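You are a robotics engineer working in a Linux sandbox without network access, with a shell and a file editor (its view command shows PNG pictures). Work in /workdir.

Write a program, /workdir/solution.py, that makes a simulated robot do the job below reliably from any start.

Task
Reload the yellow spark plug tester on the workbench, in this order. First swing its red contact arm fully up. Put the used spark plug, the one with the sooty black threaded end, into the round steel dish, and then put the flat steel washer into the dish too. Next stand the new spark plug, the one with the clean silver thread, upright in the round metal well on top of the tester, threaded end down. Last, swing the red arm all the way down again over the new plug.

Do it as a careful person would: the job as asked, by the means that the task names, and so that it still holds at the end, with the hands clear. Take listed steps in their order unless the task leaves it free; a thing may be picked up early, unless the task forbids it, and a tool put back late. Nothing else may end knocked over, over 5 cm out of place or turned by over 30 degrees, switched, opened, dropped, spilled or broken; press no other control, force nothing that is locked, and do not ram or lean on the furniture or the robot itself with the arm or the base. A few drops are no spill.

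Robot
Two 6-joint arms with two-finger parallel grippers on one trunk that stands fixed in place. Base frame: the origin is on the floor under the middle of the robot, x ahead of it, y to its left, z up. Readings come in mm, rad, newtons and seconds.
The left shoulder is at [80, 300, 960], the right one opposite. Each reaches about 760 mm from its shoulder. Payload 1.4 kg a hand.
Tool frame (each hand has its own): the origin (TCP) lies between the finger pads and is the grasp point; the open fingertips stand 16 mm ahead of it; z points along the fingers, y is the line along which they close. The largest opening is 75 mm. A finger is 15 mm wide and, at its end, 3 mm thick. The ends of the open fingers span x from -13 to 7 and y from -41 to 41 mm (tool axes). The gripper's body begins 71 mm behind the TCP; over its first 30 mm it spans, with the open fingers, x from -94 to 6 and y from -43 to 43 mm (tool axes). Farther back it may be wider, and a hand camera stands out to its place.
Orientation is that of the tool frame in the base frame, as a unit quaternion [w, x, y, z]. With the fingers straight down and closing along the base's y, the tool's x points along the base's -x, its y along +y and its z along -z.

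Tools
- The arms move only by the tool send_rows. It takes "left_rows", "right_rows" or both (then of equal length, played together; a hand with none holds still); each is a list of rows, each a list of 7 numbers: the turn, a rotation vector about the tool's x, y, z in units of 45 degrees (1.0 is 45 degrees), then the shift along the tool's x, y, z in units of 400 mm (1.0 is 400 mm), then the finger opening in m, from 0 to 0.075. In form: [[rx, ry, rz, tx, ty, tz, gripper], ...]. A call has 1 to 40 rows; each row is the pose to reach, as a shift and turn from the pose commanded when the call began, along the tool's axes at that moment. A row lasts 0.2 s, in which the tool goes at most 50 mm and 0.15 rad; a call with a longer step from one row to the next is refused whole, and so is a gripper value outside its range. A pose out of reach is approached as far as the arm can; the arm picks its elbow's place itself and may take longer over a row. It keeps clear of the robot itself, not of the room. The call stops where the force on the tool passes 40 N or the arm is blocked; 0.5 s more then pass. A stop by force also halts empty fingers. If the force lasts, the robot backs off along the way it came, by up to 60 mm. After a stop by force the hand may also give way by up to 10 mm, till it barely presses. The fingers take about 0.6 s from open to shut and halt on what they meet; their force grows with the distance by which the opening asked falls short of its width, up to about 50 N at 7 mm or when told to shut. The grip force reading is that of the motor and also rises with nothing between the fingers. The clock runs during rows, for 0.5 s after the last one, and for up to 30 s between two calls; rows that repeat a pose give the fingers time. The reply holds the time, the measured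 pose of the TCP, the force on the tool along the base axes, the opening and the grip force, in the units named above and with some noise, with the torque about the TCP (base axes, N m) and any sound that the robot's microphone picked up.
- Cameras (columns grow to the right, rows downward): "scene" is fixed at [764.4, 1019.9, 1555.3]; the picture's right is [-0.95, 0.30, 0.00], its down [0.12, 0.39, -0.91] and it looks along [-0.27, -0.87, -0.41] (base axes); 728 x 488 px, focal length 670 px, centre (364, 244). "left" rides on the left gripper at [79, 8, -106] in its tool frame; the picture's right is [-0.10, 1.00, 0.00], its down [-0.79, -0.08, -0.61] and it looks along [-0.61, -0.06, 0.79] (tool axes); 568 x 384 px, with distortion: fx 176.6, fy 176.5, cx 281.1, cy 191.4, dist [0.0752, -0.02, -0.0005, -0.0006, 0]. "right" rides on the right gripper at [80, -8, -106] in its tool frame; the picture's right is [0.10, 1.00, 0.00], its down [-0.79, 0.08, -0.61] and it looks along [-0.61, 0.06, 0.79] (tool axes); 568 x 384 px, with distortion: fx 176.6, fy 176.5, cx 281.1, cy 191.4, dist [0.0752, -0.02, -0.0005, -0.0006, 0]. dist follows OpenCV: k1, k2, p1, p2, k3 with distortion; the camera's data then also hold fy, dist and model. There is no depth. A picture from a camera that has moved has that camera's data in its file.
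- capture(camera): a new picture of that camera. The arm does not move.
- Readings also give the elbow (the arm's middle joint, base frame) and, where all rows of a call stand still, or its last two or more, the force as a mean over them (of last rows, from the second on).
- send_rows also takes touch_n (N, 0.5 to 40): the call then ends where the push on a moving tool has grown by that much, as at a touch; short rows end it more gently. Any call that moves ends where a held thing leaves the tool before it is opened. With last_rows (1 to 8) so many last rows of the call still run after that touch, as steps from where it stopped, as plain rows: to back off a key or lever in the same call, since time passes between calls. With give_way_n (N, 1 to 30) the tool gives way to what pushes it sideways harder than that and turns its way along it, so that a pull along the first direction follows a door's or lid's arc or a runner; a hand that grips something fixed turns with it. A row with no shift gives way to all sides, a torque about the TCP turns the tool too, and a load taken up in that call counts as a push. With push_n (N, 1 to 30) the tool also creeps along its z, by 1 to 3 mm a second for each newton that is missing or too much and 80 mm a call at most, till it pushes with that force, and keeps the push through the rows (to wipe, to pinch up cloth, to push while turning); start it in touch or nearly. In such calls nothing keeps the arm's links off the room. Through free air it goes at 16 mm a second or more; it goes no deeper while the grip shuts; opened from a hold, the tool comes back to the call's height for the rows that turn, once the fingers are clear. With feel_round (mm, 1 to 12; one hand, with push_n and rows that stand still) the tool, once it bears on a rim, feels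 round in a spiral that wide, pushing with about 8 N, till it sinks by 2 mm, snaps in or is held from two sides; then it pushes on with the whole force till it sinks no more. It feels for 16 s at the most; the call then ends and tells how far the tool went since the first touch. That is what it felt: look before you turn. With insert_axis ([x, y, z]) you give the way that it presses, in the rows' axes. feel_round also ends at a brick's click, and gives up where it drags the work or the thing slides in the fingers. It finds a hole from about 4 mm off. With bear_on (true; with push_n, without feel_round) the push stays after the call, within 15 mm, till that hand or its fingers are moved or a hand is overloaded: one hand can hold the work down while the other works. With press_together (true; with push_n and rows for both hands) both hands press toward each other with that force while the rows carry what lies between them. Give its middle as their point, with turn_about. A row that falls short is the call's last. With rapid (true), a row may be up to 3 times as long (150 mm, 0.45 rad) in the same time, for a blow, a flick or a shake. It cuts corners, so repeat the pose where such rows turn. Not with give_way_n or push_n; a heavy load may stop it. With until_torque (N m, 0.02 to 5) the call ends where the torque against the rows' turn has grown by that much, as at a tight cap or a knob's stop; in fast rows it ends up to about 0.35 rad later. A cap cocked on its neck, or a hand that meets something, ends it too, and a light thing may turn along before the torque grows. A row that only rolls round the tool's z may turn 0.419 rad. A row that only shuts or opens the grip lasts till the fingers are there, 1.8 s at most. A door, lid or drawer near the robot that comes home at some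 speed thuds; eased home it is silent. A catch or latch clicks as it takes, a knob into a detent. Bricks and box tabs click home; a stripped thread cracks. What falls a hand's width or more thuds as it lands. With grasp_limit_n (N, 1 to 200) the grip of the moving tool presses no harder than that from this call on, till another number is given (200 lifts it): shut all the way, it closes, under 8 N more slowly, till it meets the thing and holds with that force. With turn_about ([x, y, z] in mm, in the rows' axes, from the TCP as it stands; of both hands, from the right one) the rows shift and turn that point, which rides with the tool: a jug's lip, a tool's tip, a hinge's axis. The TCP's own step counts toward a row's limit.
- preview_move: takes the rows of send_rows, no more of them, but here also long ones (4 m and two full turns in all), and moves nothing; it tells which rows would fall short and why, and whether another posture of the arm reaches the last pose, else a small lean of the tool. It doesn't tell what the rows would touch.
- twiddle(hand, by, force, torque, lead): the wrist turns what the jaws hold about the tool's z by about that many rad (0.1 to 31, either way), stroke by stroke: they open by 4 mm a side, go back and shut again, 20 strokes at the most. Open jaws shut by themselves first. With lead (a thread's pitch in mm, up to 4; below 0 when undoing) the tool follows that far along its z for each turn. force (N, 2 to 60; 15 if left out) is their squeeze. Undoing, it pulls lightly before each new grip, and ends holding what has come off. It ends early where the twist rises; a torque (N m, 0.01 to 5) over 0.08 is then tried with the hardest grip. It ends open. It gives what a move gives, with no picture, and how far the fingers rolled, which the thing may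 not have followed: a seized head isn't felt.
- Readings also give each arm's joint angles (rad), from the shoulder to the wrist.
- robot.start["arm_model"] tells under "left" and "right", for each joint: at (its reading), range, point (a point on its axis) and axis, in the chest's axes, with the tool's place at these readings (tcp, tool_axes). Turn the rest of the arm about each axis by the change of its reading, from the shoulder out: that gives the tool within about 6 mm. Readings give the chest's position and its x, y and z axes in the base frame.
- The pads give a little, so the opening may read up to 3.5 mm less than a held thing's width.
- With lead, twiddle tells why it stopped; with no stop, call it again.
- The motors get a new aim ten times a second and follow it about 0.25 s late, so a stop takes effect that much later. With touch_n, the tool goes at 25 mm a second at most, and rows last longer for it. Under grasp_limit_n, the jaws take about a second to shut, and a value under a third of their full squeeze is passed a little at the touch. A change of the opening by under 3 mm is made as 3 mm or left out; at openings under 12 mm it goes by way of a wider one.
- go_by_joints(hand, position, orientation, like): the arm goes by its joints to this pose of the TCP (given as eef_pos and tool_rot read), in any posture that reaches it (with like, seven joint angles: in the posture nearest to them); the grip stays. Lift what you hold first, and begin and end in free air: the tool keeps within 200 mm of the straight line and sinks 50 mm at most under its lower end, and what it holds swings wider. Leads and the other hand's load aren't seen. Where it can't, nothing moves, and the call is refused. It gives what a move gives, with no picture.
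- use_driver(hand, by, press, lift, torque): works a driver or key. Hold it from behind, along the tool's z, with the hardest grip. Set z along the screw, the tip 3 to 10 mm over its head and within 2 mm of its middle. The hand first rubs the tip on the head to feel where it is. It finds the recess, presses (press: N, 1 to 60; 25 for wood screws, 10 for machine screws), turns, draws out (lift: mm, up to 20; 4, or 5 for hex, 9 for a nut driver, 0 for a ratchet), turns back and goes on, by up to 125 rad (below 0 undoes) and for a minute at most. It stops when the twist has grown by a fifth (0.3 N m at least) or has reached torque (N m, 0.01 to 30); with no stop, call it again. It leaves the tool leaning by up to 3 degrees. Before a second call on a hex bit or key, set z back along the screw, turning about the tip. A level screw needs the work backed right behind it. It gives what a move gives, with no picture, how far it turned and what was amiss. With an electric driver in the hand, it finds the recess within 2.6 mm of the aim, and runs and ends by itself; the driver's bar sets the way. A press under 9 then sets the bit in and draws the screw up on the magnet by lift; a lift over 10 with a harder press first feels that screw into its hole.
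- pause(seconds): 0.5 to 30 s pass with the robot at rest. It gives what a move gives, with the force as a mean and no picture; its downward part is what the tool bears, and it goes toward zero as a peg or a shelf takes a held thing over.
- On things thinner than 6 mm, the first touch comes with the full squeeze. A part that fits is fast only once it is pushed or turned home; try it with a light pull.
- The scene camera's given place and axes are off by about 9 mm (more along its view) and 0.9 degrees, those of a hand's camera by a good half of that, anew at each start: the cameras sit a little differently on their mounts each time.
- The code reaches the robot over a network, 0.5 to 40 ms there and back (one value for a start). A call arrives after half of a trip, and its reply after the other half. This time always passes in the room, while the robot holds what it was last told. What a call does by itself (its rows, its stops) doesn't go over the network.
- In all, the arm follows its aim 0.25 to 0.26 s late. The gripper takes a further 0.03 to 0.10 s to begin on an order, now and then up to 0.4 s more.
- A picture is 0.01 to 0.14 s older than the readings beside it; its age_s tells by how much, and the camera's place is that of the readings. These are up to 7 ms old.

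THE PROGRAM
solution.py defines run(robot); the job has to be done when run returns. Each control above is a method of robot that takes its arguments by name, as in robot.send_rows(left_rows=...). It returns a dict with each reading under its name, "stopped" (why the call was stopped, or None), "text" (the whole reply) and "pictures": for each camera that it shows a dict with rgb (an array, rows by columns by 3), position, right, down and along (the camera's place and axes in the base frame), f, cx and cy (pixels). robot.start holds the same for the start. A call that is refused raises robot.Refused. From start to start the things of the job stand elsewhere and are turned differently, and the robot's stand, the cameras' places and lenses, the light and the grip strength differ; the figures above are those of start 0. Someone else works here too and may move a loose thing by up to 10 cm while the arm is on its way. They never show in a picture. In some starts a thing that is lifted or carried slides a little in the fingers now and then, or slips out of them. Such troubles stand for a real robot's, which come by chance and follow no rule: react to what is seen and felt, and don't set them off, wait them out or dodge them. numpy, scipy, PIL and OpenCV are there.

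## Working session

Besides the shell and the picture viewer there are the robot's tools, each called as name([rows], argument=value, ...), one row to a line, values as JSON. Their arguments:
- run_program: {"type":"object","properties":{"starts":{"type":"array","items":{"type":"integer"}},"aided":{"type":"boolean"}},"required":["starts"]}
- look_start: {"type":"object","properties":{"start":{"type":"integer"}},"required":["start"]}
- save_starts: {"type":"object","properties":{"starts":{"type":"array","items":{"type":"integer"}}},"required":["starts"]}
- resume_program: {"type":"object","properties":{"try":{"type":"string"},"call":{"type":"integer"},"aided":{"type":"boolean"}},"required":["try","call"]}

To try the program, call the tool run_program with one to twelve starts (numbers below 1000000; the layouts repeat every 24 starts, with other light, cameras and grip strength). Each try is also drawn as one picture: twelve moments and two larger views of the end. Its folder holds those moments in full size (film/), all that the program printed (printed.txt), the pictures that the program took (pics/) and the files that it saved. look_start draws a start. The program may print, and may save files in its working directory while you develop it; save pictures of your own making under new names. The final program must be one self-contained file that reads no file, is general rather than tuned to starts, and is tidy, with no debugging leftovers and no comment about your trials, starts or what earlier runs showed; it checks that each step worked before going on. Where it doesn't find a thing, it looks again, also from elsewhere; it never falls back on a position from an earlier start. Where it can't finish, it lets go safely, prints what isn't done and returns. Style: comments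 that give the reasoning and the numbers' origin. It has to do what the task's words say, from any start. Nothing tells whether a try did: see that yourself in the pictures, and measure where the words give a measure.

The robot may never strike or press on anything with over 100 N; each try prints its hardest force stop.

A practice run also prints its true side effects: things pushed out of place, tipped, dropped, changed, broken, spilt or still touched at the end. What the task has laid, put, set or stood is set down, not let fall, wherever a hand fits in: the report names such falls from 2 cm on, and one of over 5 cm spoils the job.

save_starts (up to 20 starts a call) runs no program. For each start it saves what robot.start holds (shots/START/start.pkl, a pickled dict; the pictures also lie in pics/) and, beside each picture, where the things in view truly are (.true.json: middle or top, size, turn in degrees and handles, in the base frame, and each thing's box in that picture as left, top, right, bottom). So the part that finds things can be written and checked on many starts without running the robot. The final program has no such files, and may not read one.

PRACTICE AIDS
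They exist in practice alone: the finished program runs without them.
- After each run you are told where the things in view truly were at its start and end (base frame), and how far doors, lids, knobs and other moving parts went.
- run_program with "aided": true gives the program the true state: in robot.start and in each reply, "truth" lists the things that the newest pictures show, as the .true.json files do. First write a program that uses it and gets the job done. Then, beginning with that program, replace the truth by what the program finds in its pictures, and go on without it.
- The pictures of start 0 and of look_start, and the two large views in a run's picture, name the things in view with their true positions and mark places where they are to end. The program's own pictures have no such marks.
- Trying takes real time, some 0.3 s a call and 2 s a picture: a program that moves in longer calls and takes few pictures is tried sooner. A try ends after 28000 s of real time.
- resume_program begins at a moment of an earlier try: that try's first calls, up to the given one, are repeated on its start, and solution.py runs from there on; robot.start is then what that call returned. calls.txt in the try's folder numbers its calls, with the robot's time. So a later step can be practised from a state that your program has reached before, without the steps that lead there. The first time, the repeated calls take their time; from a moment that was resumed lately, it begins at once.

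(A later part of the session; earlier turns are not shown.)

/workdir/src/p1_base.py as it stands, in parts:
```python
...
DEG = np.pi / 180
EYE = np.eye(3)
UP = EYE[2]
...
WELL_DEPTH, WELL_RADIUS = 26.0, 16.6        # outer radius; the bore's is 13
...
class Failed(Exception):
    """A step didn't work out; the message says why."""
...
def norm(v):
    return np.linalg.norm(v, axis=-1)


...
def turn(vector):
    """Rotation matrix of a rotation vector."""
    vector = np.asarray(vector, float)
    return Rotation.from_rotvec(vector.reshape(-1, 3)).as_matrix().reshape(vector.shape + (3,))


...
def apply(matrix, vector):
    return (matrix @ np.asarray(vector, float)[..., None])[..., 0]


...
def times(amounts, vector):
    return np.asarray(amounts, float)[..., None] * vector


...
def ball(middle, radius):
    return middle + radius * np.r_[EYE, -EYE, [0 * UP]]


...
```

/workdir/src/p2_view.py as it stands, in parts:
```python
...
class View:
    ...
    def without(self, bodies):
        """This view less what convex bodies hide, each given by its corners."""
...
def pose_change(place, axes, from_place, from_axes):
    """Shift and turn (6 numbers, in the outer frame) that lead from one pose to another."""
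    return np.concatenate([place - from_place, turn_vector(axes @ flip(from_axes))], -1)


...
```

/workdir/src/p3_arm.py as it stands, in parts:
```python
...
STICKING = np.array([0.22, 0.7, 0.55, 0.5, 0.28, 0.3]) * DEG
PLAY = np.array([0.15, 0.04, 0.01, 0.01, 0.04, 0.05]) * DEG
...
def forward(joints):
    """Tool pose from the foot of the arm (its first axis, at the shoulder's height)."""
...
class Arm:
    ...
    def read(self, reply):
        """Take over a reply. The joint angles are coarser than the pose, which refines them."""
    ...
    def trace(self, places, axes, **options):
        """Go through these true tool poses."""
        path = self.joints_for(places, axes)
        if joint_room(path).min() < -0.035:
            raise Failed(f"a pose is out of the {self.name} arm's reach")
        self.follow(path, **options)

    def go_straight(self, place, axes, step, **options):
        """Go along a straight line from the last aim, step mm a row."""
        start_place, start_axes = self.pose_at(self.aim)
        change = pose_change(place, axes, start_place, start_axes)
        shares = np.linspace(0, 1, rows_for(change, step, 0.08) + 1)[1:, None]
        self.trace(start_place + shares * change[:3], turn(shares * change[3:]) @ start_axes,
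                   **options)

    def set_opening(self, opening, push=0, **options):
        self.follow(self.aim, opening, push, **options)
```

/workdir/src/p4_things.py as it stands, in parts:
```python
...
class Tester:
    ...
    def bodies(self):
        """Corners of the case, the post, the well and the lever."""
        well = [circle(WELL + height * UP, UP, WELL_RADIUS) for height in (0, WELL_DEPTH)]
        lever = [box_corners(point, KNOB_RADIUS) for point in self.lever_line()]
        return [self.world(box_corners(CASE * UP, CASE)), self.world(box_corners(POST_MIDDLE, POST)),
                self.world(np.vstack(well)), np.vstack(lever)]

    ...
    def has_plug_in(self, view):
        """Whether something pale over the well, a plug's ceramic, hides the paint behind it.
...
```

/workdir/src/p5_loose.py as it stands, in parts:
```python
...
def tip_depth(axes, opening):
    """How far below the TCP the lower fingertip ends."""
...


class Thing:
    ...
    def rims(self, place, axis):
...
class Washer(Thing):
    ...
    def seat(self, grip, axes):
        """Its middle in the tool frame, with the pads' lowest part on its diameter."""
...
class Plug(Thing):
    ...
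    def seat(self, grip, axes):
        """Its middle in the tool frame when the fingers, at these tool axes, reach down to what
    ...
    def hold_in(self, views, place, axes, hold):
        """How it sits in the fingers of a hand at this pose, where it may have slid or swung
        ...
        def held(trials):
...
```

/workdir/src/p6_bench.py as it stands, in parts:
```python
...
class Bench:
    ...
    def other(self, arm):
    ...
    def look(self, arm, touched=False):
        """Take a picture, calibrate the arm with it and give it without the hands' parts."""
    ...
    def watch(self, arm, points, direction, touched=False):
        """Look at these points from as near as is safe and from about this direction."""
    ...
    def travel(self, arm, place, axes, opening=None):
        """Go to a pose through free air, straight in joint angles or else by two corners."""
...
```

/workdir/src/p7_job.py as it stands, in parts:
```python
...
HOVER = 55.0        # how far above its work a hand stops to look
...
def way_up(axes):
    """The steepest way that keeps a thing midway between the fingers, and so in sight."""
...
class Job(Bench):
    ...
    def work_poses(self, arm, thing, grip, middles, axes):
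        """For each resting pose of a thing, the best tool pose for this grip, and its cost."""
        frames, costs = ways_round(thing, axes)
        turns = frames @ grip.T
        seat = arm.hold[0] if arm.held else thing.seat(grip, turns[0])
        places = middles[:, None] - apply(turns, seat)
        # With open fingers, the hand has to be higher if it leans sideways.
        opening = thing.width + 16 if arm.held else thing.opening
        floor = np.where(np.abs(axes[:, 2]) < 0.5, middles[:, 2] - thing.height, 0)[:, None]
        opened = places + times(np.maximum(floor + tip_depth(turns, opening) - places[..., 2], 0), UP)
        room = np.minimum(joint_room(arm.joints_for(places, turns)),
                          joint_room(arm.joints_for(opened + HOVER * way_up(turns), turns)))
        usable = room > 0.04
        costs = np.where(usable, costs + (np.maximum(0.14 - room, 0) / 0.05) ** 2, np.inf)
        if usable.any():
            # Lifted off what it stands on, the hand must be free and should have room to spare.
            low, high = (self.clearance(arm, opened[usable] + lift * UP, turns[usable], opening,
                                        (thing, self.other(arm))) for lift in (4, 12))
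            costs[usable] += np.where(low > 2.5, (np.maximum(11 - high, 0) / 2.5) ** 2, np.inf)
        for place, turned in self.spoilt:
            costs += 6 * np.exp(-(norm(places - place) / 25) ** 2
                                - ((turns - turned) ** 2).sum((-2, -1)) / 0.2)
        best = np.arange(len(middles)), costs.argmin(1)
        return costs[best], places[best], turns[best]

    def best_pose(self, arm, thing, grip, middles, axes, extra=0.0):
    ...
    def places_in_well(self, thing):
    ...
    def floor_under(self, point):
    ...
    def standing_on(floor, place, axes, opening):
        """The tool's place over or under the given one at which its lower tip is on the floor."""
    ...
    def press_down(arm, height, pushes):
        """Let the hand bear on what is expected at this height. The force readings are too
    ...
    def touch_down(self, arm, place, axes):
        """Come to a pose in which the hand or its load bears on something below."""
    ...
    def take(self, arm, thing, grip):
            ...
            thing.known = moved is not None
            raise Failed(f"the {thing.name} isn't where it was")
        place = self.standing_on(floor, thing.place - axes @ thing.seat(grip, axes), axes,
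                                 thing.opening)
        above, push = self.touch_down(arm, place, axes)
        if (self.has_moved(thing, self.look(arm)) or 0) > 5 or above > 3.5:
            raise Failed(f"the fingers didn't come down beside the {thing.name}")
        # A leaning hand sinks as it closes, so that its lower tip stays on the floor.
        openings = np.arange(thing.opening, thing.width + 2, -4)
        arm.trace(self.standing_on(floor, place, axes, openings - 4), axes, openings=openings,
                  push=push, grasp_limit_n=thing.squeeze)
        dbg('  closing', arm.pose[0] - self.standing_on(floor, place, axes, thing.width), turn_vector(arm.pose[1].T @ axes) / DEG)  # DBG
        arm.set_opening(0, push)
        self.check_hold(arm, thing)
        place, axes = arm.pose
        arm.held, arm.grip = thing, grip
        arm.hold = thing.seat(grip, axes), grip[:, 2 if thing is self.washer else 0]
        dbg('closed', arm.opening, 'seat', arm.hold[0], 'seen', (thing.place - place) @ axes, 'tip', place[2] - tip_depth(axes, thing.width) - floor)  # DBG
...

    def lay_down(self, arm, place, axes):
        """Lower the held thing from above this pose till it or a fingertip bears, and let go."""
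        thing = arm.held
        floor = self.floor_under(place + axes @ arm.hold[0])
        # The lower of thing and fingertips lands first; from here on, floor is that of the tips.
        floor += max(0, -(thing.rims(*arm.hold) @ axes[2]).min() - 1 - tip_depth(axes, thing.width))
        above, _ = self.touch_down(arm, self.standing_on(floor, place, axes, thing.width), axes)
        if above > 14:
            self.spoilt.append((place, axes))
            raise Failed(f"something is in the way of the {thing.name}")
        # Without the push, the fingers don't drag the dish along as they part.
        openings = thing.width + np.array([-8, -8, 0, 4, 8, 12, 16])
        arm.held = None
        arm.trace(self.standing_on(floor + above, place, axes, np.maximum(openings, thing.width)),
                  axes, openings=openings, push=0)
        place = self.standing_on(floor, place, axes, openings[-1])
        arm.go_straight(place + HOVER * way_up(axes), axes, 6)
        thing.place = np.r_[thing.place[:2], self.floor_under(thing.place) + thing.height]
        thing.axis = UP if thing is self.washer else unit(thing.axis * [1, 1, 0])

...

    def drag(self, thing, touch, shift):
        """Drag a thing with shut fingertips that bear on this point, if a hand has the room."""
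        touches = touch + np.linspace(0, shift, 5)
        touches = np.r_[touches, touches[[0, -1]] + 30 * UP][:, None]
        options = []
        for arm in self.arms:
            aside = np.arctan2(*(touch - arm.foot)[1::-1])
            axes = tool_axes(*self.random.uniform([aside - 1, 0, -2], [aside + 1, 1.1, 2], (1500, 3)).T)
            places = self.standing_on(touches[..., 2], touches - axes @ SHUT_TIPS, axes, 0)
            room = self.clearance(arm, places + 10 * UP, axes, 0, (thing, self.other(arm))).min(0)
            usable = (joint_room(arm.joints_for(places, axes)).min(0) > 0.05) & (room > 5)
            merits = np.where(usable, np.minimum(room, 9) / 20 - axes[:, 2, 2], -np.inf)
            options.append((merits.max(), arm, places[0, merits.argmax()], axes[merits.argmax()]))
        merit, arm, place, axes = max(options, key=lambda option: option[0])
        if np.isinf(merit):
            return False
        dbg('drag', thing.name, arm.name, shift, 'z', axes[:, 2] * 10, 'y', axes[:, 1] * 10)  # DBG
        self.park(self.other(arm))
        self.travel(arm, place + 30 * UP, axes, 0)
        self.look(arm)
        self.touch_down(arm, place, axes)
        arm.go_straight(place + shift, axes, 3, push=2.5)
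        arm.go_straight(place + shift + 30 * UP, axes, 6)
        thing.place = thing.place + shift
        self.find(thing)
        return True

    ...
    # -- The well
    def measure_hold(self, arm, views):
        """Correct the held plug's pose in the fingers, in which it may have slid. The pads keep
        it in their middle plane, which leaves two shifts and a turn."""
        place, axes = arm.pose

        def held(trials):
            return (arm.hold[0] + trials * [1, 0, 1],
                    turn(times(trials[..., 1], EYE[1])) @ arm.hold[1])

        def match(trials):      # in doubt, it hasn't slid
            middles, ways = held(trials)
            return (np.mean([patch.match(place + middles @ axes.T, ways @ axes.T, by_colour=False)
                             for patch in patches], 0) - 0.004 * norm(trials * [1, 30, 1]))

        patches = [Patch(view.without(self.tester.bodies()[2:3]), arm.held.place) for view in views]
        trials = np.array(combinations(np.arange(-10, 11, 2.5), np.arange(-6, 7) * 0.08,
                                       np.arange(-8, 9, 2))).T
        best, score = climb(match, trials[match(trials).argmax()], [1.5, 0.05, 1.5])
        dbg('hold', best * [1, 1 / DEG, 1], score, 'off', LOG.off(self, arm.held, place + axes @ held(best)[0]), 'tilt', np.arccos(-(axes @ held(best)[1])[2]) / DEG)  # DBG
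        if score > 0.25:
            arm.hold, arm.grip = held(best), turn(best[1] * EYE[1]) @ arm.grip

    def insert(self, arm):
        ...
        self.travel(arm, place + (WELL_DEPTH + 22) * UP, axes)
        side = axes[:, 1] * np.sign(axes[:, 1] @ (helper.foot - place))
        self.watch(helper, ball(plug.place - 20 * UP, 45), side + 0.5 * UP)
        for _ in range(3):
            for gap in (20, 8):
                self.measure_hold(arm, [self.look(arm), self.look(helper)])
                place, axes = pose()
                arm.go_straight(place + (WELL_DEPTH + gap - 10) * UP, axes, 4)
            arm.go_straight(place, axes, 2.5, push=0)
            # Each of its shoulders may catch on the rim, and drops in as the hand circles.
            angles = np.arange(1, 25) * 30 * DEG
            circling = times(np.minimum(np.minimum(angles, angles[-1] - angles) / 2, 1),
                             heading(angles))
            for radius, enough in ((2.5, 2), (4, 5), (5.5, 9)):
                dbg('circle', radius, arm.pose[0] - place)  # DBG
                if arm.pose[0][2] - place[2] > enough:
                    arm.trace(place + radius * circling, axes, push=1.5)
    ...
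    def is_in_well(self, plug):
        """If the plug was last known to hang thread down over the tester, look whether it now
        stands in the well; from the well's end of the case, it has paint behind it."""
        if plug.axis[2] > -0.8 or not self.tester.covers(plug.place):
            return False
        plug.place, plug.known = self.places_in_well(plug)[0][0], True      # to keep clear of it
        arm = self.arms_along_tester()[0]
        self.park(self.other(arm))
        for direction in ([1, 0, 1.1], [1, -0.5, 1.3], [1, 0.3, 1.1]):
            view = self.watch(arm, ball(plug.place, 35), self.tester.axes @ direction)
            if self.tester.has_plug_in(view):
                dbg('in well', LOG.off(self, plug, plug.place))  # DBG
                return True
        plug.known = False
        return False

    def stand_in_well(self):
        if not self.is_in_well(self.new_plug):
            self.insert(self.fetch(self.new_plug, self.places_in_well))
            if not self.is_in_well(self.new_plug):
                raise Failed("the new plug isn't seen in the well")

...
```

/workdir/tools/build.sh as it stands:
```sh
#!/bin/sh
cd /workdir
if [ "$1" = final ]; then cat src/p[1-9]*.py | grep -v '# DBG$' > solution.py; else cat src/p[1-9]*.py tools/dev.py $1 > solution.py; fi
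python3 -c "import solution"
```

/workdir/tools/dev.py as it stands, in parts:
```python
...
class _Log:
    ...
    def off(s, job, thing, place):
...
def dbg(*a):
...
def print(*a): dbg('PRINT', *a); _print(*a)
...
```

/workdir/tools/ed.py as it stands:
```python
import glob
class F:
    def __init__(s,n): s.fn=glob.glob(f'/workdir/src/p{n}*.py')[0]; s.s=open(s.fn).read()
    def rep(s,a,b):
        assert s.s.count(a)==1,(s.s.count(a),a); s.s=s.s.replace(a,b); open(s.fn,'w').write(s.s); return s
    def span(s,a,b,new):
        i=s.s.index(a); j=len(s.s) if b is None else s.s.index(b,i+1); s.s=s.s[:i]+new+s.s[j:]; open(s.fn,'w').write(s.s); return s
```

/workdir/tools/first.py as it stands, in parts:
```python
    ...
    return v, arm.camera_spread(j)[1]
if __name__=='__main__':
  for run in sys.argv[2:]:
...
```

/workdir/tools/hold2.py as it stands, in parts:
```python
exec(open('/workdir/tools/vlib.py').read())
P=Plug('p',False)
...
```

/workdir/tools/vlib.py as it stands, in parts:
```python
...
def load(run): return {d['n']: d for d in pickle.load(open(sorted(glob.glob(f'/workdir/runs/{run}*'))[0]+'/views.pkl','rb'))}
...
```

```bash
cd /workdir && python3 - <<'E'
exec(open('/workdir/tools/ed.py').read())
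F(7).rep('''        places = middles[:, None] - apply(turns, seat)
''','''        places = middles[:, None] - apply(turns, seat)
        if isinstance(thing, Plug) and not arm.held:    # near the fingertips, it may swing round
            costs = costs + (np.maximum(seat[:, 2] - 7, 0) / 2) ** 2
''')
F(7).rep('''        openings = np.arange(thing.opening, thing.width + 2, -4)
''','''        openings, push = np.arange(thing.opening, thing.width + 2, -4), min(push + 1, 3)
''')
F(7).span('''    def lay_down(self, arm, place, axes):''','''    def drag(self''','''    def roll_down(self, arm, place, axes, gap):
        """Lay a plug flat that hangs thread down and keeps the hand this much too high: the
        thread's end, 40 mm from the grip, is set on its place, and the grip swings down round it."""
        tilts = np.linspace(np.arcsin(min((gap + 6) / 40, 1)), 0, 12)
        arc = place + 40 * (times(1 - np.cos(tilts), axes @ arm.grip[:, 0])
                            + times(np.sin(tilts), UP))
        arm.go_straight(place + (gap + 10) * UP, axes, 5)
        arm.go_straight(arc[0] + 4 * UP, axes, 5)
        arm.trace(arc, axes, push=1)
        return self.press_down(arm, place[2], (1.5, 3, 4.5))[0]

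    def lay_down(self, arm, place, axes, most=16):
        """Lower the held thing from above this pose till it or a fingertip bears, and let go
        unless the fingertips are then too high above the floor."""
        thing = arm.held
        floor = self.floor_under(place + axes @ arm.hold[0])
        place = self.standing_on(floor, place, axes, thing.width)
        gap = max(0, -(thing.rims(*arm.hold) @ axes[2]).min() - 1 - tip_depth(axes, thing.width))
        gap += self.touch_down(arm, place + gap * UP, axes)[0]
        if gap > 12 and isinstance(thing, Plug):
            dbg('roll', gap)  # DBG
            gap = self.roll_down(arm, place, axes, gap)
        dbg('let go at', gap)  # DBG
        if gap > most:
            self.spoilt.append((place, axes))
            raise Failed(f"something is in the way of the {thing.name}")
        # Without the push, the fingers don't drag the dish along as they part.
        openings = thing.width + np.array([-8, -8, 0, 4, 8, 12, 16])
        arm.held = None
        arm.trace(self.standing_on(floor + gap, place, axes, np.maximum(openings, thing.width)),
                  axes, openings=openings, push=0)
        thing.place = np.r_[thing.place[:2], floor + thing.height]
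        thing.axis = UP if thing is self.washer else axes @ arm.grip[:, 0]
        place = self.standing_on(floor, place, axes, openings[-1])
        arm.go_straight(place + HOVER * way_up(axes), axes, 6)

    def lay_on_bench(self, arm, *resting):
        """Only the thing itself can hold the hand up over bare wood, so it is let go anyway."""
        place, axes = self.best_pose(arm, arm.held, arm.grip, *resting)
        self.travel(arm, place + 40 * way_up(axes), axes)
        self.lay_down(arm, place, axes, most=45)

''')
F(7).span('''    def measure_hold(self, arm, views):''','''            arm.go_straight(place, axes, 2.5, push=0)''','''    def measure_hold(self, arm):
        """Correct the held plug's pose in the fingers from the pictures of both hands."""
        views = [self.look(hand).without(self.tester.bodies()[2:3]) for hand in self.arms]
        place, axes = arm.pose
        score, hold, swing = arm.held.hold_in(views, place, axes, arm.hold)
        dbg('hold', np.r_[(hold[0] - arm.hold[0])[0], swing / DEG, (hold[0] - arm.hold[0])[2]], score, 'off', LOG.off(self, arm.held, place + axes @ hold[0]), 'tilt', np.arccos(-(axes @ hold[1])[2]) / DEG)  # DBG
        if score < 0.24:    # wrong poses reach 0.2, right ones about 0.4
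            raise Failed(f"the {arm.held.name} isn't seen as it should sit in the fingers")
        arm.hold, arm.grip = hold, turn(swing * EYE[1]) @ arm.grip

    def insert(self, arm):
        """Put the held plug into the well while the other hand watches from the side."""
        def pose():
            return self.best_pose(arm, plug, arm.grip, *self.places_in_well(plug))

        plug, helper = arm.held, self.other(arm)
        place, axes = pose()
        # It is first looked at a little short of the well, where it can't hit the post.
        self.travel(arm, place + (WELL_DEPTH + 20) * UP - 16 * axes[:, 2], axes)
        side = axes[:, 1] * np.sign(axes[:, 1] @ (helper.foot - place))
        self.watch(helper, ball(place + 22 * UP, 45), side + 0.5 * UP)
        for _ in range(3):
            for gap in (20, 8):
                self.measure_hold(arm)
                place, axes = pose()
                arm.go_straight(place + (WELL_DEPTH + gap - 10) * UP, axes, 4)
''')
F(7).span('''        for direction in ([1, 0, 1.1]''','''    def stand_in_well''','''        # One picture can't tell it from a plug that leans behind the well.
        verdicts = []
        for direction in ([1, 0.15, 1.1], [1, -0.55, 1.3], [1, -0.2, 1.1], [1, -0.9, 1.6]):
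            view = self.watch(arm, ball(plug.place, 35), self.tester.axes @ direction)
            verdicts.append(self.tester.has_plug_in(view))
            if 2 in (verdicts.count(True), verdicts.count(False)):
                break
        plug.known = verdicts.count(True) > verdicts.count(False)
        dbg('in well', verdicts, LOG.off(self, plug, plug.place))  # DBG
        return plug.known

''')
E
cat > tools/faultP.py <<'E'
_take = Job.take; _cnt = {}
def _ftake(self, arm, thing, grip):
    k = _cnt[thing.name] = _cnt.get(thing.name, 0) + 1
    if (thing.name, k) in (('new plug', 2), ('used plug', 1)):
        fu = self.floor_under; self.floor_under = lambda p: fu(p) + (3.5 if k == 2 else 3)
        pd = self.press_down; self.press_down = lambda *a: (0, -1)
        try: _take(self, arm, thing, grip)
        finally: del self.floor_under, self.press_down
        arm.set_opening(0, grasp_limit_n=4); arm.set_opening(0); arm.set_opening(0, grasp_limit_n=40)
    else: _take(self, arm, thing, grip)
Job.take = _ftake
E
sh tools/build.sh tools/faultP.py
```

```text
(no output)
```

run_program(starts=[18,10], aided=true)

```text
start 18: the program ran to its end; ended at 345 s after 162 calls; force stops 0; side effects: none; picture: runs/024_start18/film.png
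truly, at the start (base frame, mm): tester contact arm middle [621.0, 35.0, 1035.0], turned to -4.0 degrees (shut 0.0, open 110.0); sooty spark plug middle [621.0, 90.0, 970.0], turned -180.0 degrees; parts dish middle [562.0, -118.0, 921.0], turned 7.0 degrees; washer middle [514.0, 1.0, 901.0], turned 94.0 degrees; new spark plug middle [646.0, 250.0, 910.0], turned 90.0 degrees; tester well top [621.0, 35.0, 959.0], turned 150.0 degrees; cleaner start key middle [684.0, 445.0, 944.0], slid to -0.0 (shut 0.0, open 2.0); test key middle [648.0, 100.0, 960.0], slid to -0.0 (shut 0.0, open 2.0); spark plug tester middle [630.0, 70.0, 968.0], turned -120.0 degrees; bench grinder switch middle [735.0, -310.0, 928.0], turned to -7.0 degrees (shut -7.0, open 7.0); right workbench drawer middle [697.0, 21.0, 778.0], slid to 0.0 (shut 0.0, open 415.0); ultrasonic cleaner middle [773.0, 500.0, 975.0], turned -90.0 degrees; bench grinder wheels middle [810.0, -310.0, 1025.0], turned to 0.0 degrees (shut 0.0, open 180.0)
truly, at the end (base frame, mm): tester contact arm middle [621.0, 35.0, 1036.0], turned to -2.1 degrees (shut 0.0, open 110.0); sooty spark plug middle [546.0, -146.0, 924.0], turned 97.0 degrees; parts dish middle [562.0, -118.0, 921.0], turned 8.0 degrees; washer middle [540.0, -107.0, 915.0], turned 109.0 degrees; new spark plug middle [622.0, 35.0, 994.0], turned 77.0 degrees; tester well top [622.0, 35.0, 959.0], turned 150.0 degrees; cleaner start key middle [684.0, 445.0, 944.0], slid to -0.0 (shut 0.0, open 2.0); test key middle [648.0, 100.0, 960.0], slid to -0.0 (shut 0.0, open 2.0); spark plug tester middle [630.0, 70.0, 968.0], turned -120.0 degrees; bench grinder switch middle [735.0, -310.0, 928.0], turned to -7.0 degrees (shut -7.0, open 7.0)
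truly, parts that move: tester contact arm turns from 0 (shut) to 110 (open) degrees: -4 at the start, -4 to 110 on the way, -2.1 at the end; cleaner start key slides from 0 (shut) to 2 (open) mm: -0 at the start, -0 to -0 on the way, -0 at the end; test key slides from 0 (shut) to 2 (open) mm: -0 at the start, -0 to -0 on the way, -0 at the end; bench grinder switch turns from -7 (shut) to 7 (open) degrees: -7 at the start, -7 to -7 on the way, -7 at the end; right workbench drawer slides from 0 (shut) to 415 (open) mm: 0 at the start, 0 to 0 on the way, 0 at the end; bench grinder wheels turns from 0 (shut) to 180 (open) degrees: 0 at the start, 0 to 0 on the way, 0 at the end; cleaner lid turns from 0 (shut) to 105 (open) degrees: -0 at the start, -0 to -0 on the way, -0 at the end
The tester is reloaded.

start 10: the program ran to its end; ended at 337 s after 158 calls; force stops 0; side effects: none; picture: runs/024_start10/film.png
truly, at the start (base frame, mm): tester contact arm middle [571.0, -15.0, 1035.0], turned to -4.0 degrees (shut 0.0, open 110.0); sooty spark plug middle [571.0, 40.0, 970.0], turned -180.0 degrees; parts dish middle [593.0, -262.0, 921.0], turned 93.0 degrees; washer middle [468.0, -170.0, 901.0], turned 120.0 degrees; new spark plug middle [596.0, 200.0, 910.0], turned 90.0 degrees; tester well top [571.0, -15.0, 959.0], turned 150.0 degrees; cleaner start key middle [634.0, 395.0, 944.0], slid to -0.0 (shut 0.0, open 2.0); bench grinder switch middle [685.0, -360.0, 928.0], turned to -7.0 degrees (shut -7.0, open 7.0); test key middle [598.0, 50.0, 960.0], slid to -0.0 (shut 0.0, open 2.0); spark plug tester middle [580.0, 20.0, 968.0], turned -120.0 degrees; ultrasonic cleaner middle [723.0, 450.0, 975.0], turned -90.0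 degrees; right workbench drawer middle [647.0, -29.0, 778.0], slid to 0.0 (shut 0.0, open 415.0); cleaner lid middle [719.0, 450.0, 1054.0], turned to -0.0 degrees (shut 0.0, open 105.0); bench grinder wheels middle [760.0, -360.0, 1025.0], turned to 0.0 degrees (shut 0.0, open 180.0)
truly, at the end (base frame, mm): tester contact arm middle [571.0, -15.0, 1036.0], turned to -2.0 degrees (shut 0.0, open 110.0); sooty spark plug middle [575.0, -291.0, 924.0], turned 93.0 degrees; parts dish middle [593.0, -262.0, 921.0], turned 93.0 degrees; washer middle [567.0, -240.0, 915.0], turned 120.0 degrees; new spark plug middle [572.0, -15.0, 994.0], turned 100.0 degrees; tester well top [571.0, -15.0, 959.0], turned 150.0 degrees; cleaner start key middle [634.0, 395.0, 944.0], slid to -0.0 (shut 0.0, open 2.0); bench grinder switch middle [685.0, -360.0, 928.0], turned to -7.0 degrees (shut -7.0, open 7.0); test key middle [598.0, 50.0, 960.0], slid to -0.0 (shut 0.0, open 2.0); cleaner lid middle [719.0, 450.0, 1054.0], turned to -0.0 degrees (shut 0.0, open 105.0); spark plug tester middle [580.0, 20.0, 968.0], turned -120.0 degrees
truly, parts that move: tester contact arm turns from 0 (shut) to 110 (open) degrees: -4 at the start, -4 to 110 on the way, -2 at the end; cleaner start key slides from 0 (shut) to 2 (open) mm: -0 at the start, -0 to -0 on the way, -0 at the end; bench grinder switch turns from -7 (shut) to 7 (open) degrees: -7 at the start, -7 to -7 on the way, -7 at the end; test key slides from 0 (shut) to 2 (open) mm: -0 at the start, -0 to -0 on the way, -0 at the end; right workbench drawer slides from 0 (shut) to 415 (open) mm: 0 at the start, 0 to 0 on the way, 0 at the end; cleaner lid turns from 0 (shut) to 105 (open) degrees: -0 at the start, -0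 to -0 on the way, -0 at the end; bench grinder wheels turns from 0 (shut) to 180 (open) degrees: 0 at the start, 0 to 0 on the way, 0 at the end
Trying to stand the new plug in the well: the new plug isn't where it was.
The tester is reloaded.
```

```bash
cd /workdir && python3 tools/grips.py 024; grep -hE "hold |let go|roll|in well|well\?" runs/024_*/dbg.txt | cut -c1-130
cat > tools/track.py <<'E'
exec(open('/workdir/tools/vlib.py').read())
S=[]
for f in sorted(glob.glob('/workdir/runs/*/moves.pkl')):
    M=pickle.load(open(f,'rb'))
    for h in ('left','right'):
        s=[]
        for nm,n,cmd,links,sense,miss,aim in M:
            if nm==h:
                J=pose_change(*forward(links+1e-4*np.eye(6)),*forward(links)).T/1e-4
                s.append((n,cmd-links-PLAY*sense,sense,J,miss,links))
        S.append((f.split('/')[3],h,s))
def lms():
    out=[]
    for r,h,s in S:
        d=np.zeros(6); st=STICKING
        for n,y,sense,J,miss,q in s:
            e=y-d-st*sense; out.append(np.r_[n,J[:3]@e]); d=np.clip(d+0.3*e,-1.2*DEG,1.2*DEG); st=np.clip(st+0.2*e*sense,0.3*STICKING,1.7*STICKING)
    return np.array(out)
def kal(p0d=0.4,p0s=0.3,p0x=3,qd=0.1,qs=0.03,qx=0.3,rr=0.5,show=False):
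    out=[]
    for r,h,s in S:
        x=np.r_[np.zeros(6),STICKING,0,0,0]; P=np.diag(np.r_[p0d*STICKING,p0s*STICKING,[p0x]*3]**2); Q=np.diag(np.r_[qd*STICKING,qs*STICKING,[qx]*3]**2)
        for n,y,sense,J,miss,q in s:
            H=np.c_[np.eye(6),np.diag(sense),np.linalg.inv(J)[:,:3]]; e=y-H@x; out.append(np.r_[n,J[:3]@e])
            P=P+Q; K=P@H.T@np.linalg.inv(H@P@H.T+np.diag((rr*STICKING)**2)); x=x+K@e; P=P-K@H@P
        if show: print(r,h,x[:6]/DEG,x[6:12]/STICKING,x[12:])
    return np.array(out)
def rep(o): 
    o=o[o[:,0]>21][:,1:]; return np.r_[np.sqrt((o**2).mean(0)),np.percentile(norm(o[:,:2]),[50,90,99])]
np.set_printoptions(precision=2)
if __name__=='__main__':
    print('lms',rep(lms())); print('kal',rep(kal()))
    for k,v in (('qd',0.03),('qd',0.25),('qs',0.1),('qx',0.1),('qx',0.8),('rr',0.3),('p0x',0.01)): print(k,v,rep(kal(**{k:v})))
    np.set_printoptions(precision=1); kal(show=True)
E
python3 tools/track.py
```

```text
024/10 | u g30 l-38 z8.4 t0.9 o10.8 | w g25 l0 z16.5 t1.0 o22.8 | n g20 l0 z7.5 t-0.5 o11.2 | n g-10 l-8 z9.2 t0.2 o11.5 -0.2 0.7
024/18 | u g40 l-45 z6.3 t-1.6 o11.2 | w g30 l0 z17.7 t1.0 o23.0 | n g45 l0 z-2.8 t-0.6 o11.4 | n g-10 l15 z11.8 t-1.1 o11.4 0. 0.4
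[53] let go at 9.79
[75] let go at 1.42
[100] let go at 1.03
[120] hold [ 2.6 -0.2 1.3] 0.46 off [-0.8  0.3  0.8] (tilt 1) tilt 0.76
[123] hold [0.4 0.7 0.5] 0.41 off [-0.7  0.3  0.3] (tilt 2) tilt 0.77
[137] well? 2 [1.3] [-0.5]
[139] well? 9 [1.4 1.5 1.2] [ 0. -0. -0.3]
[141] well? 10 [1.5 1.4 1.3 1.2] [-0.1 -0.2 -0.3 -0.4]
[141] in well [None, np.True_, np.True_] [-0.8 -0.3 -0.5] (tilt 1)
[53] let go at 7.39
[75] let go at 1.35
[97] let go at -1.00
[120] hold [-1.6 0. 3.4] 0.43 off [-0.5  1.4  1.7] (tilt 0) tilt 0.47
[123] hold [ 0.9 0.4 -0.9] 0.41 off [-0.3  0.9  0.6] (tilt 1) tilt 0.62
[139] well? 1 [1.2] [-0.7]
[141] well? 8 [1.4 1.4 1.3] [-0. -0. -0.2]
[143] well? 14 [1.4 1.4 1.4 1.2 1.4] [-0.5 -0.5 -0.5 -0.6 -0.6]
[143] in well [None, np.True_, np.True_] [-0.8  0.7 -0.5] (tilt 1)
lms [1.21 0.93 3.04 1.07 2.45 3.85]
kal [1.04 0.93 2.91 1.   2.23 3.4 ]
qd 0.03 [1.05 0.95 2.93 1.01 2.29 3.38]
qd 0.25 [1.09 0.93 2.99 1.08 2.22 3.39]
qs 0.1 [1.1  0.96 2.9  1.03 2.37 3.42]
qx 0.1 [1.04 0.91 2.91 0.95 2.12 3.31]
qx 0.8 [1.09 0.97 2.96 1.08 2.35 3.34]
rr 0.3 [1.08 0.96 2.92 1.12 2.29 3.25]
p0x 0.01 [1.04 0.92 2.92 0.99 2.19 3.42]
023_start0 left [ 0.1 -0.1  0.4 -0.4 -0.1  0.1] [1.1 0.9 0.8 1.  0.9 0.9] [ 0.  -1.3  1.5]
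023_start0 right [ 0.1  0.   0.  -0.   0.   0.1] [0.9 0.8 0.4 0.6 1.1 0.8] [ 0.9 -0.4 -0. ]
023_start16 left [ 0.2  0.3  0.1 -0.1 -0.1 -0.1] [0.9 0.9 0.8 0.8 0.9 0.8] [-2.8 -0.   1.4]
023_start16 right [ 0.1  0.1  0.  -0.2  0.1  0. ] [0.8 0.9 0.6 0.7 1.1 1.1] [-0.4  0.9  1. ]
023_start18 left [-0.   0.2 -0.   0.2  0.2 -0.1] [1.  1.2 0.9 0.5 1.2 0.8] [0.7 1.1 0.5]
023_start18 right [ 0.1  0.  -0.1  0.2  0.   0. ] [0.9 0.9 0.5 0.5 0.9 0.8] [-0.6 -0.5 -1. ]
023_start19 left [-0.  -0.4  0.5 -0.1 -0.   0. ] [0.8 1.  0.6 0.6 0.9 0.8] [ 2.  -1.   0.5]
023_start19 right [ 0.2 -0.1  0.6 -0.3  0.1  0.1] [0.8 1.  0.7 0.7 1.1 0.8] [ 0.3 -1.3  1.3]
023_start23 left [ 0.1  0.1 -0.1 -0.1  0.  -0.1] [0.7 0.9 0.8 0.8 1.  0.8] [-0.2 -0.1  1. ]
023_start23 right [-0.1  0.3  0.2 -0.3 -0.1 -0.1] [0.7 0.9 0.9 0.7 0.9 1. ] [-1.7 -0.1  1.7]
024_start10 left [ 0.1  0.2  0.1 -0.3 -0.   0. ] [0.7 0.8 0.6 0.9 1.  0.7] [-0.9 -0.6  1.2]
024_start10 right [ 0.1 -0.1  0.1 -0.   0.1  0. ] [1.  0.9 0.7 0.7 0.9 1.1] [ 0.2 -0.7 -0.3]
024_start18 left [ 0.   0.  -0.1  0.   0.  -0. ] [1.  1.  0.8 1.  1.1 0.7] [-0.1  0.  -0.1]
024_start18 right [ 0.1  0.   0.1 -0.1  0.1  0.1] [0.7 1.  0.6 0.7 1.2 1.1] [ 0.3 -0.5  0.5]
```

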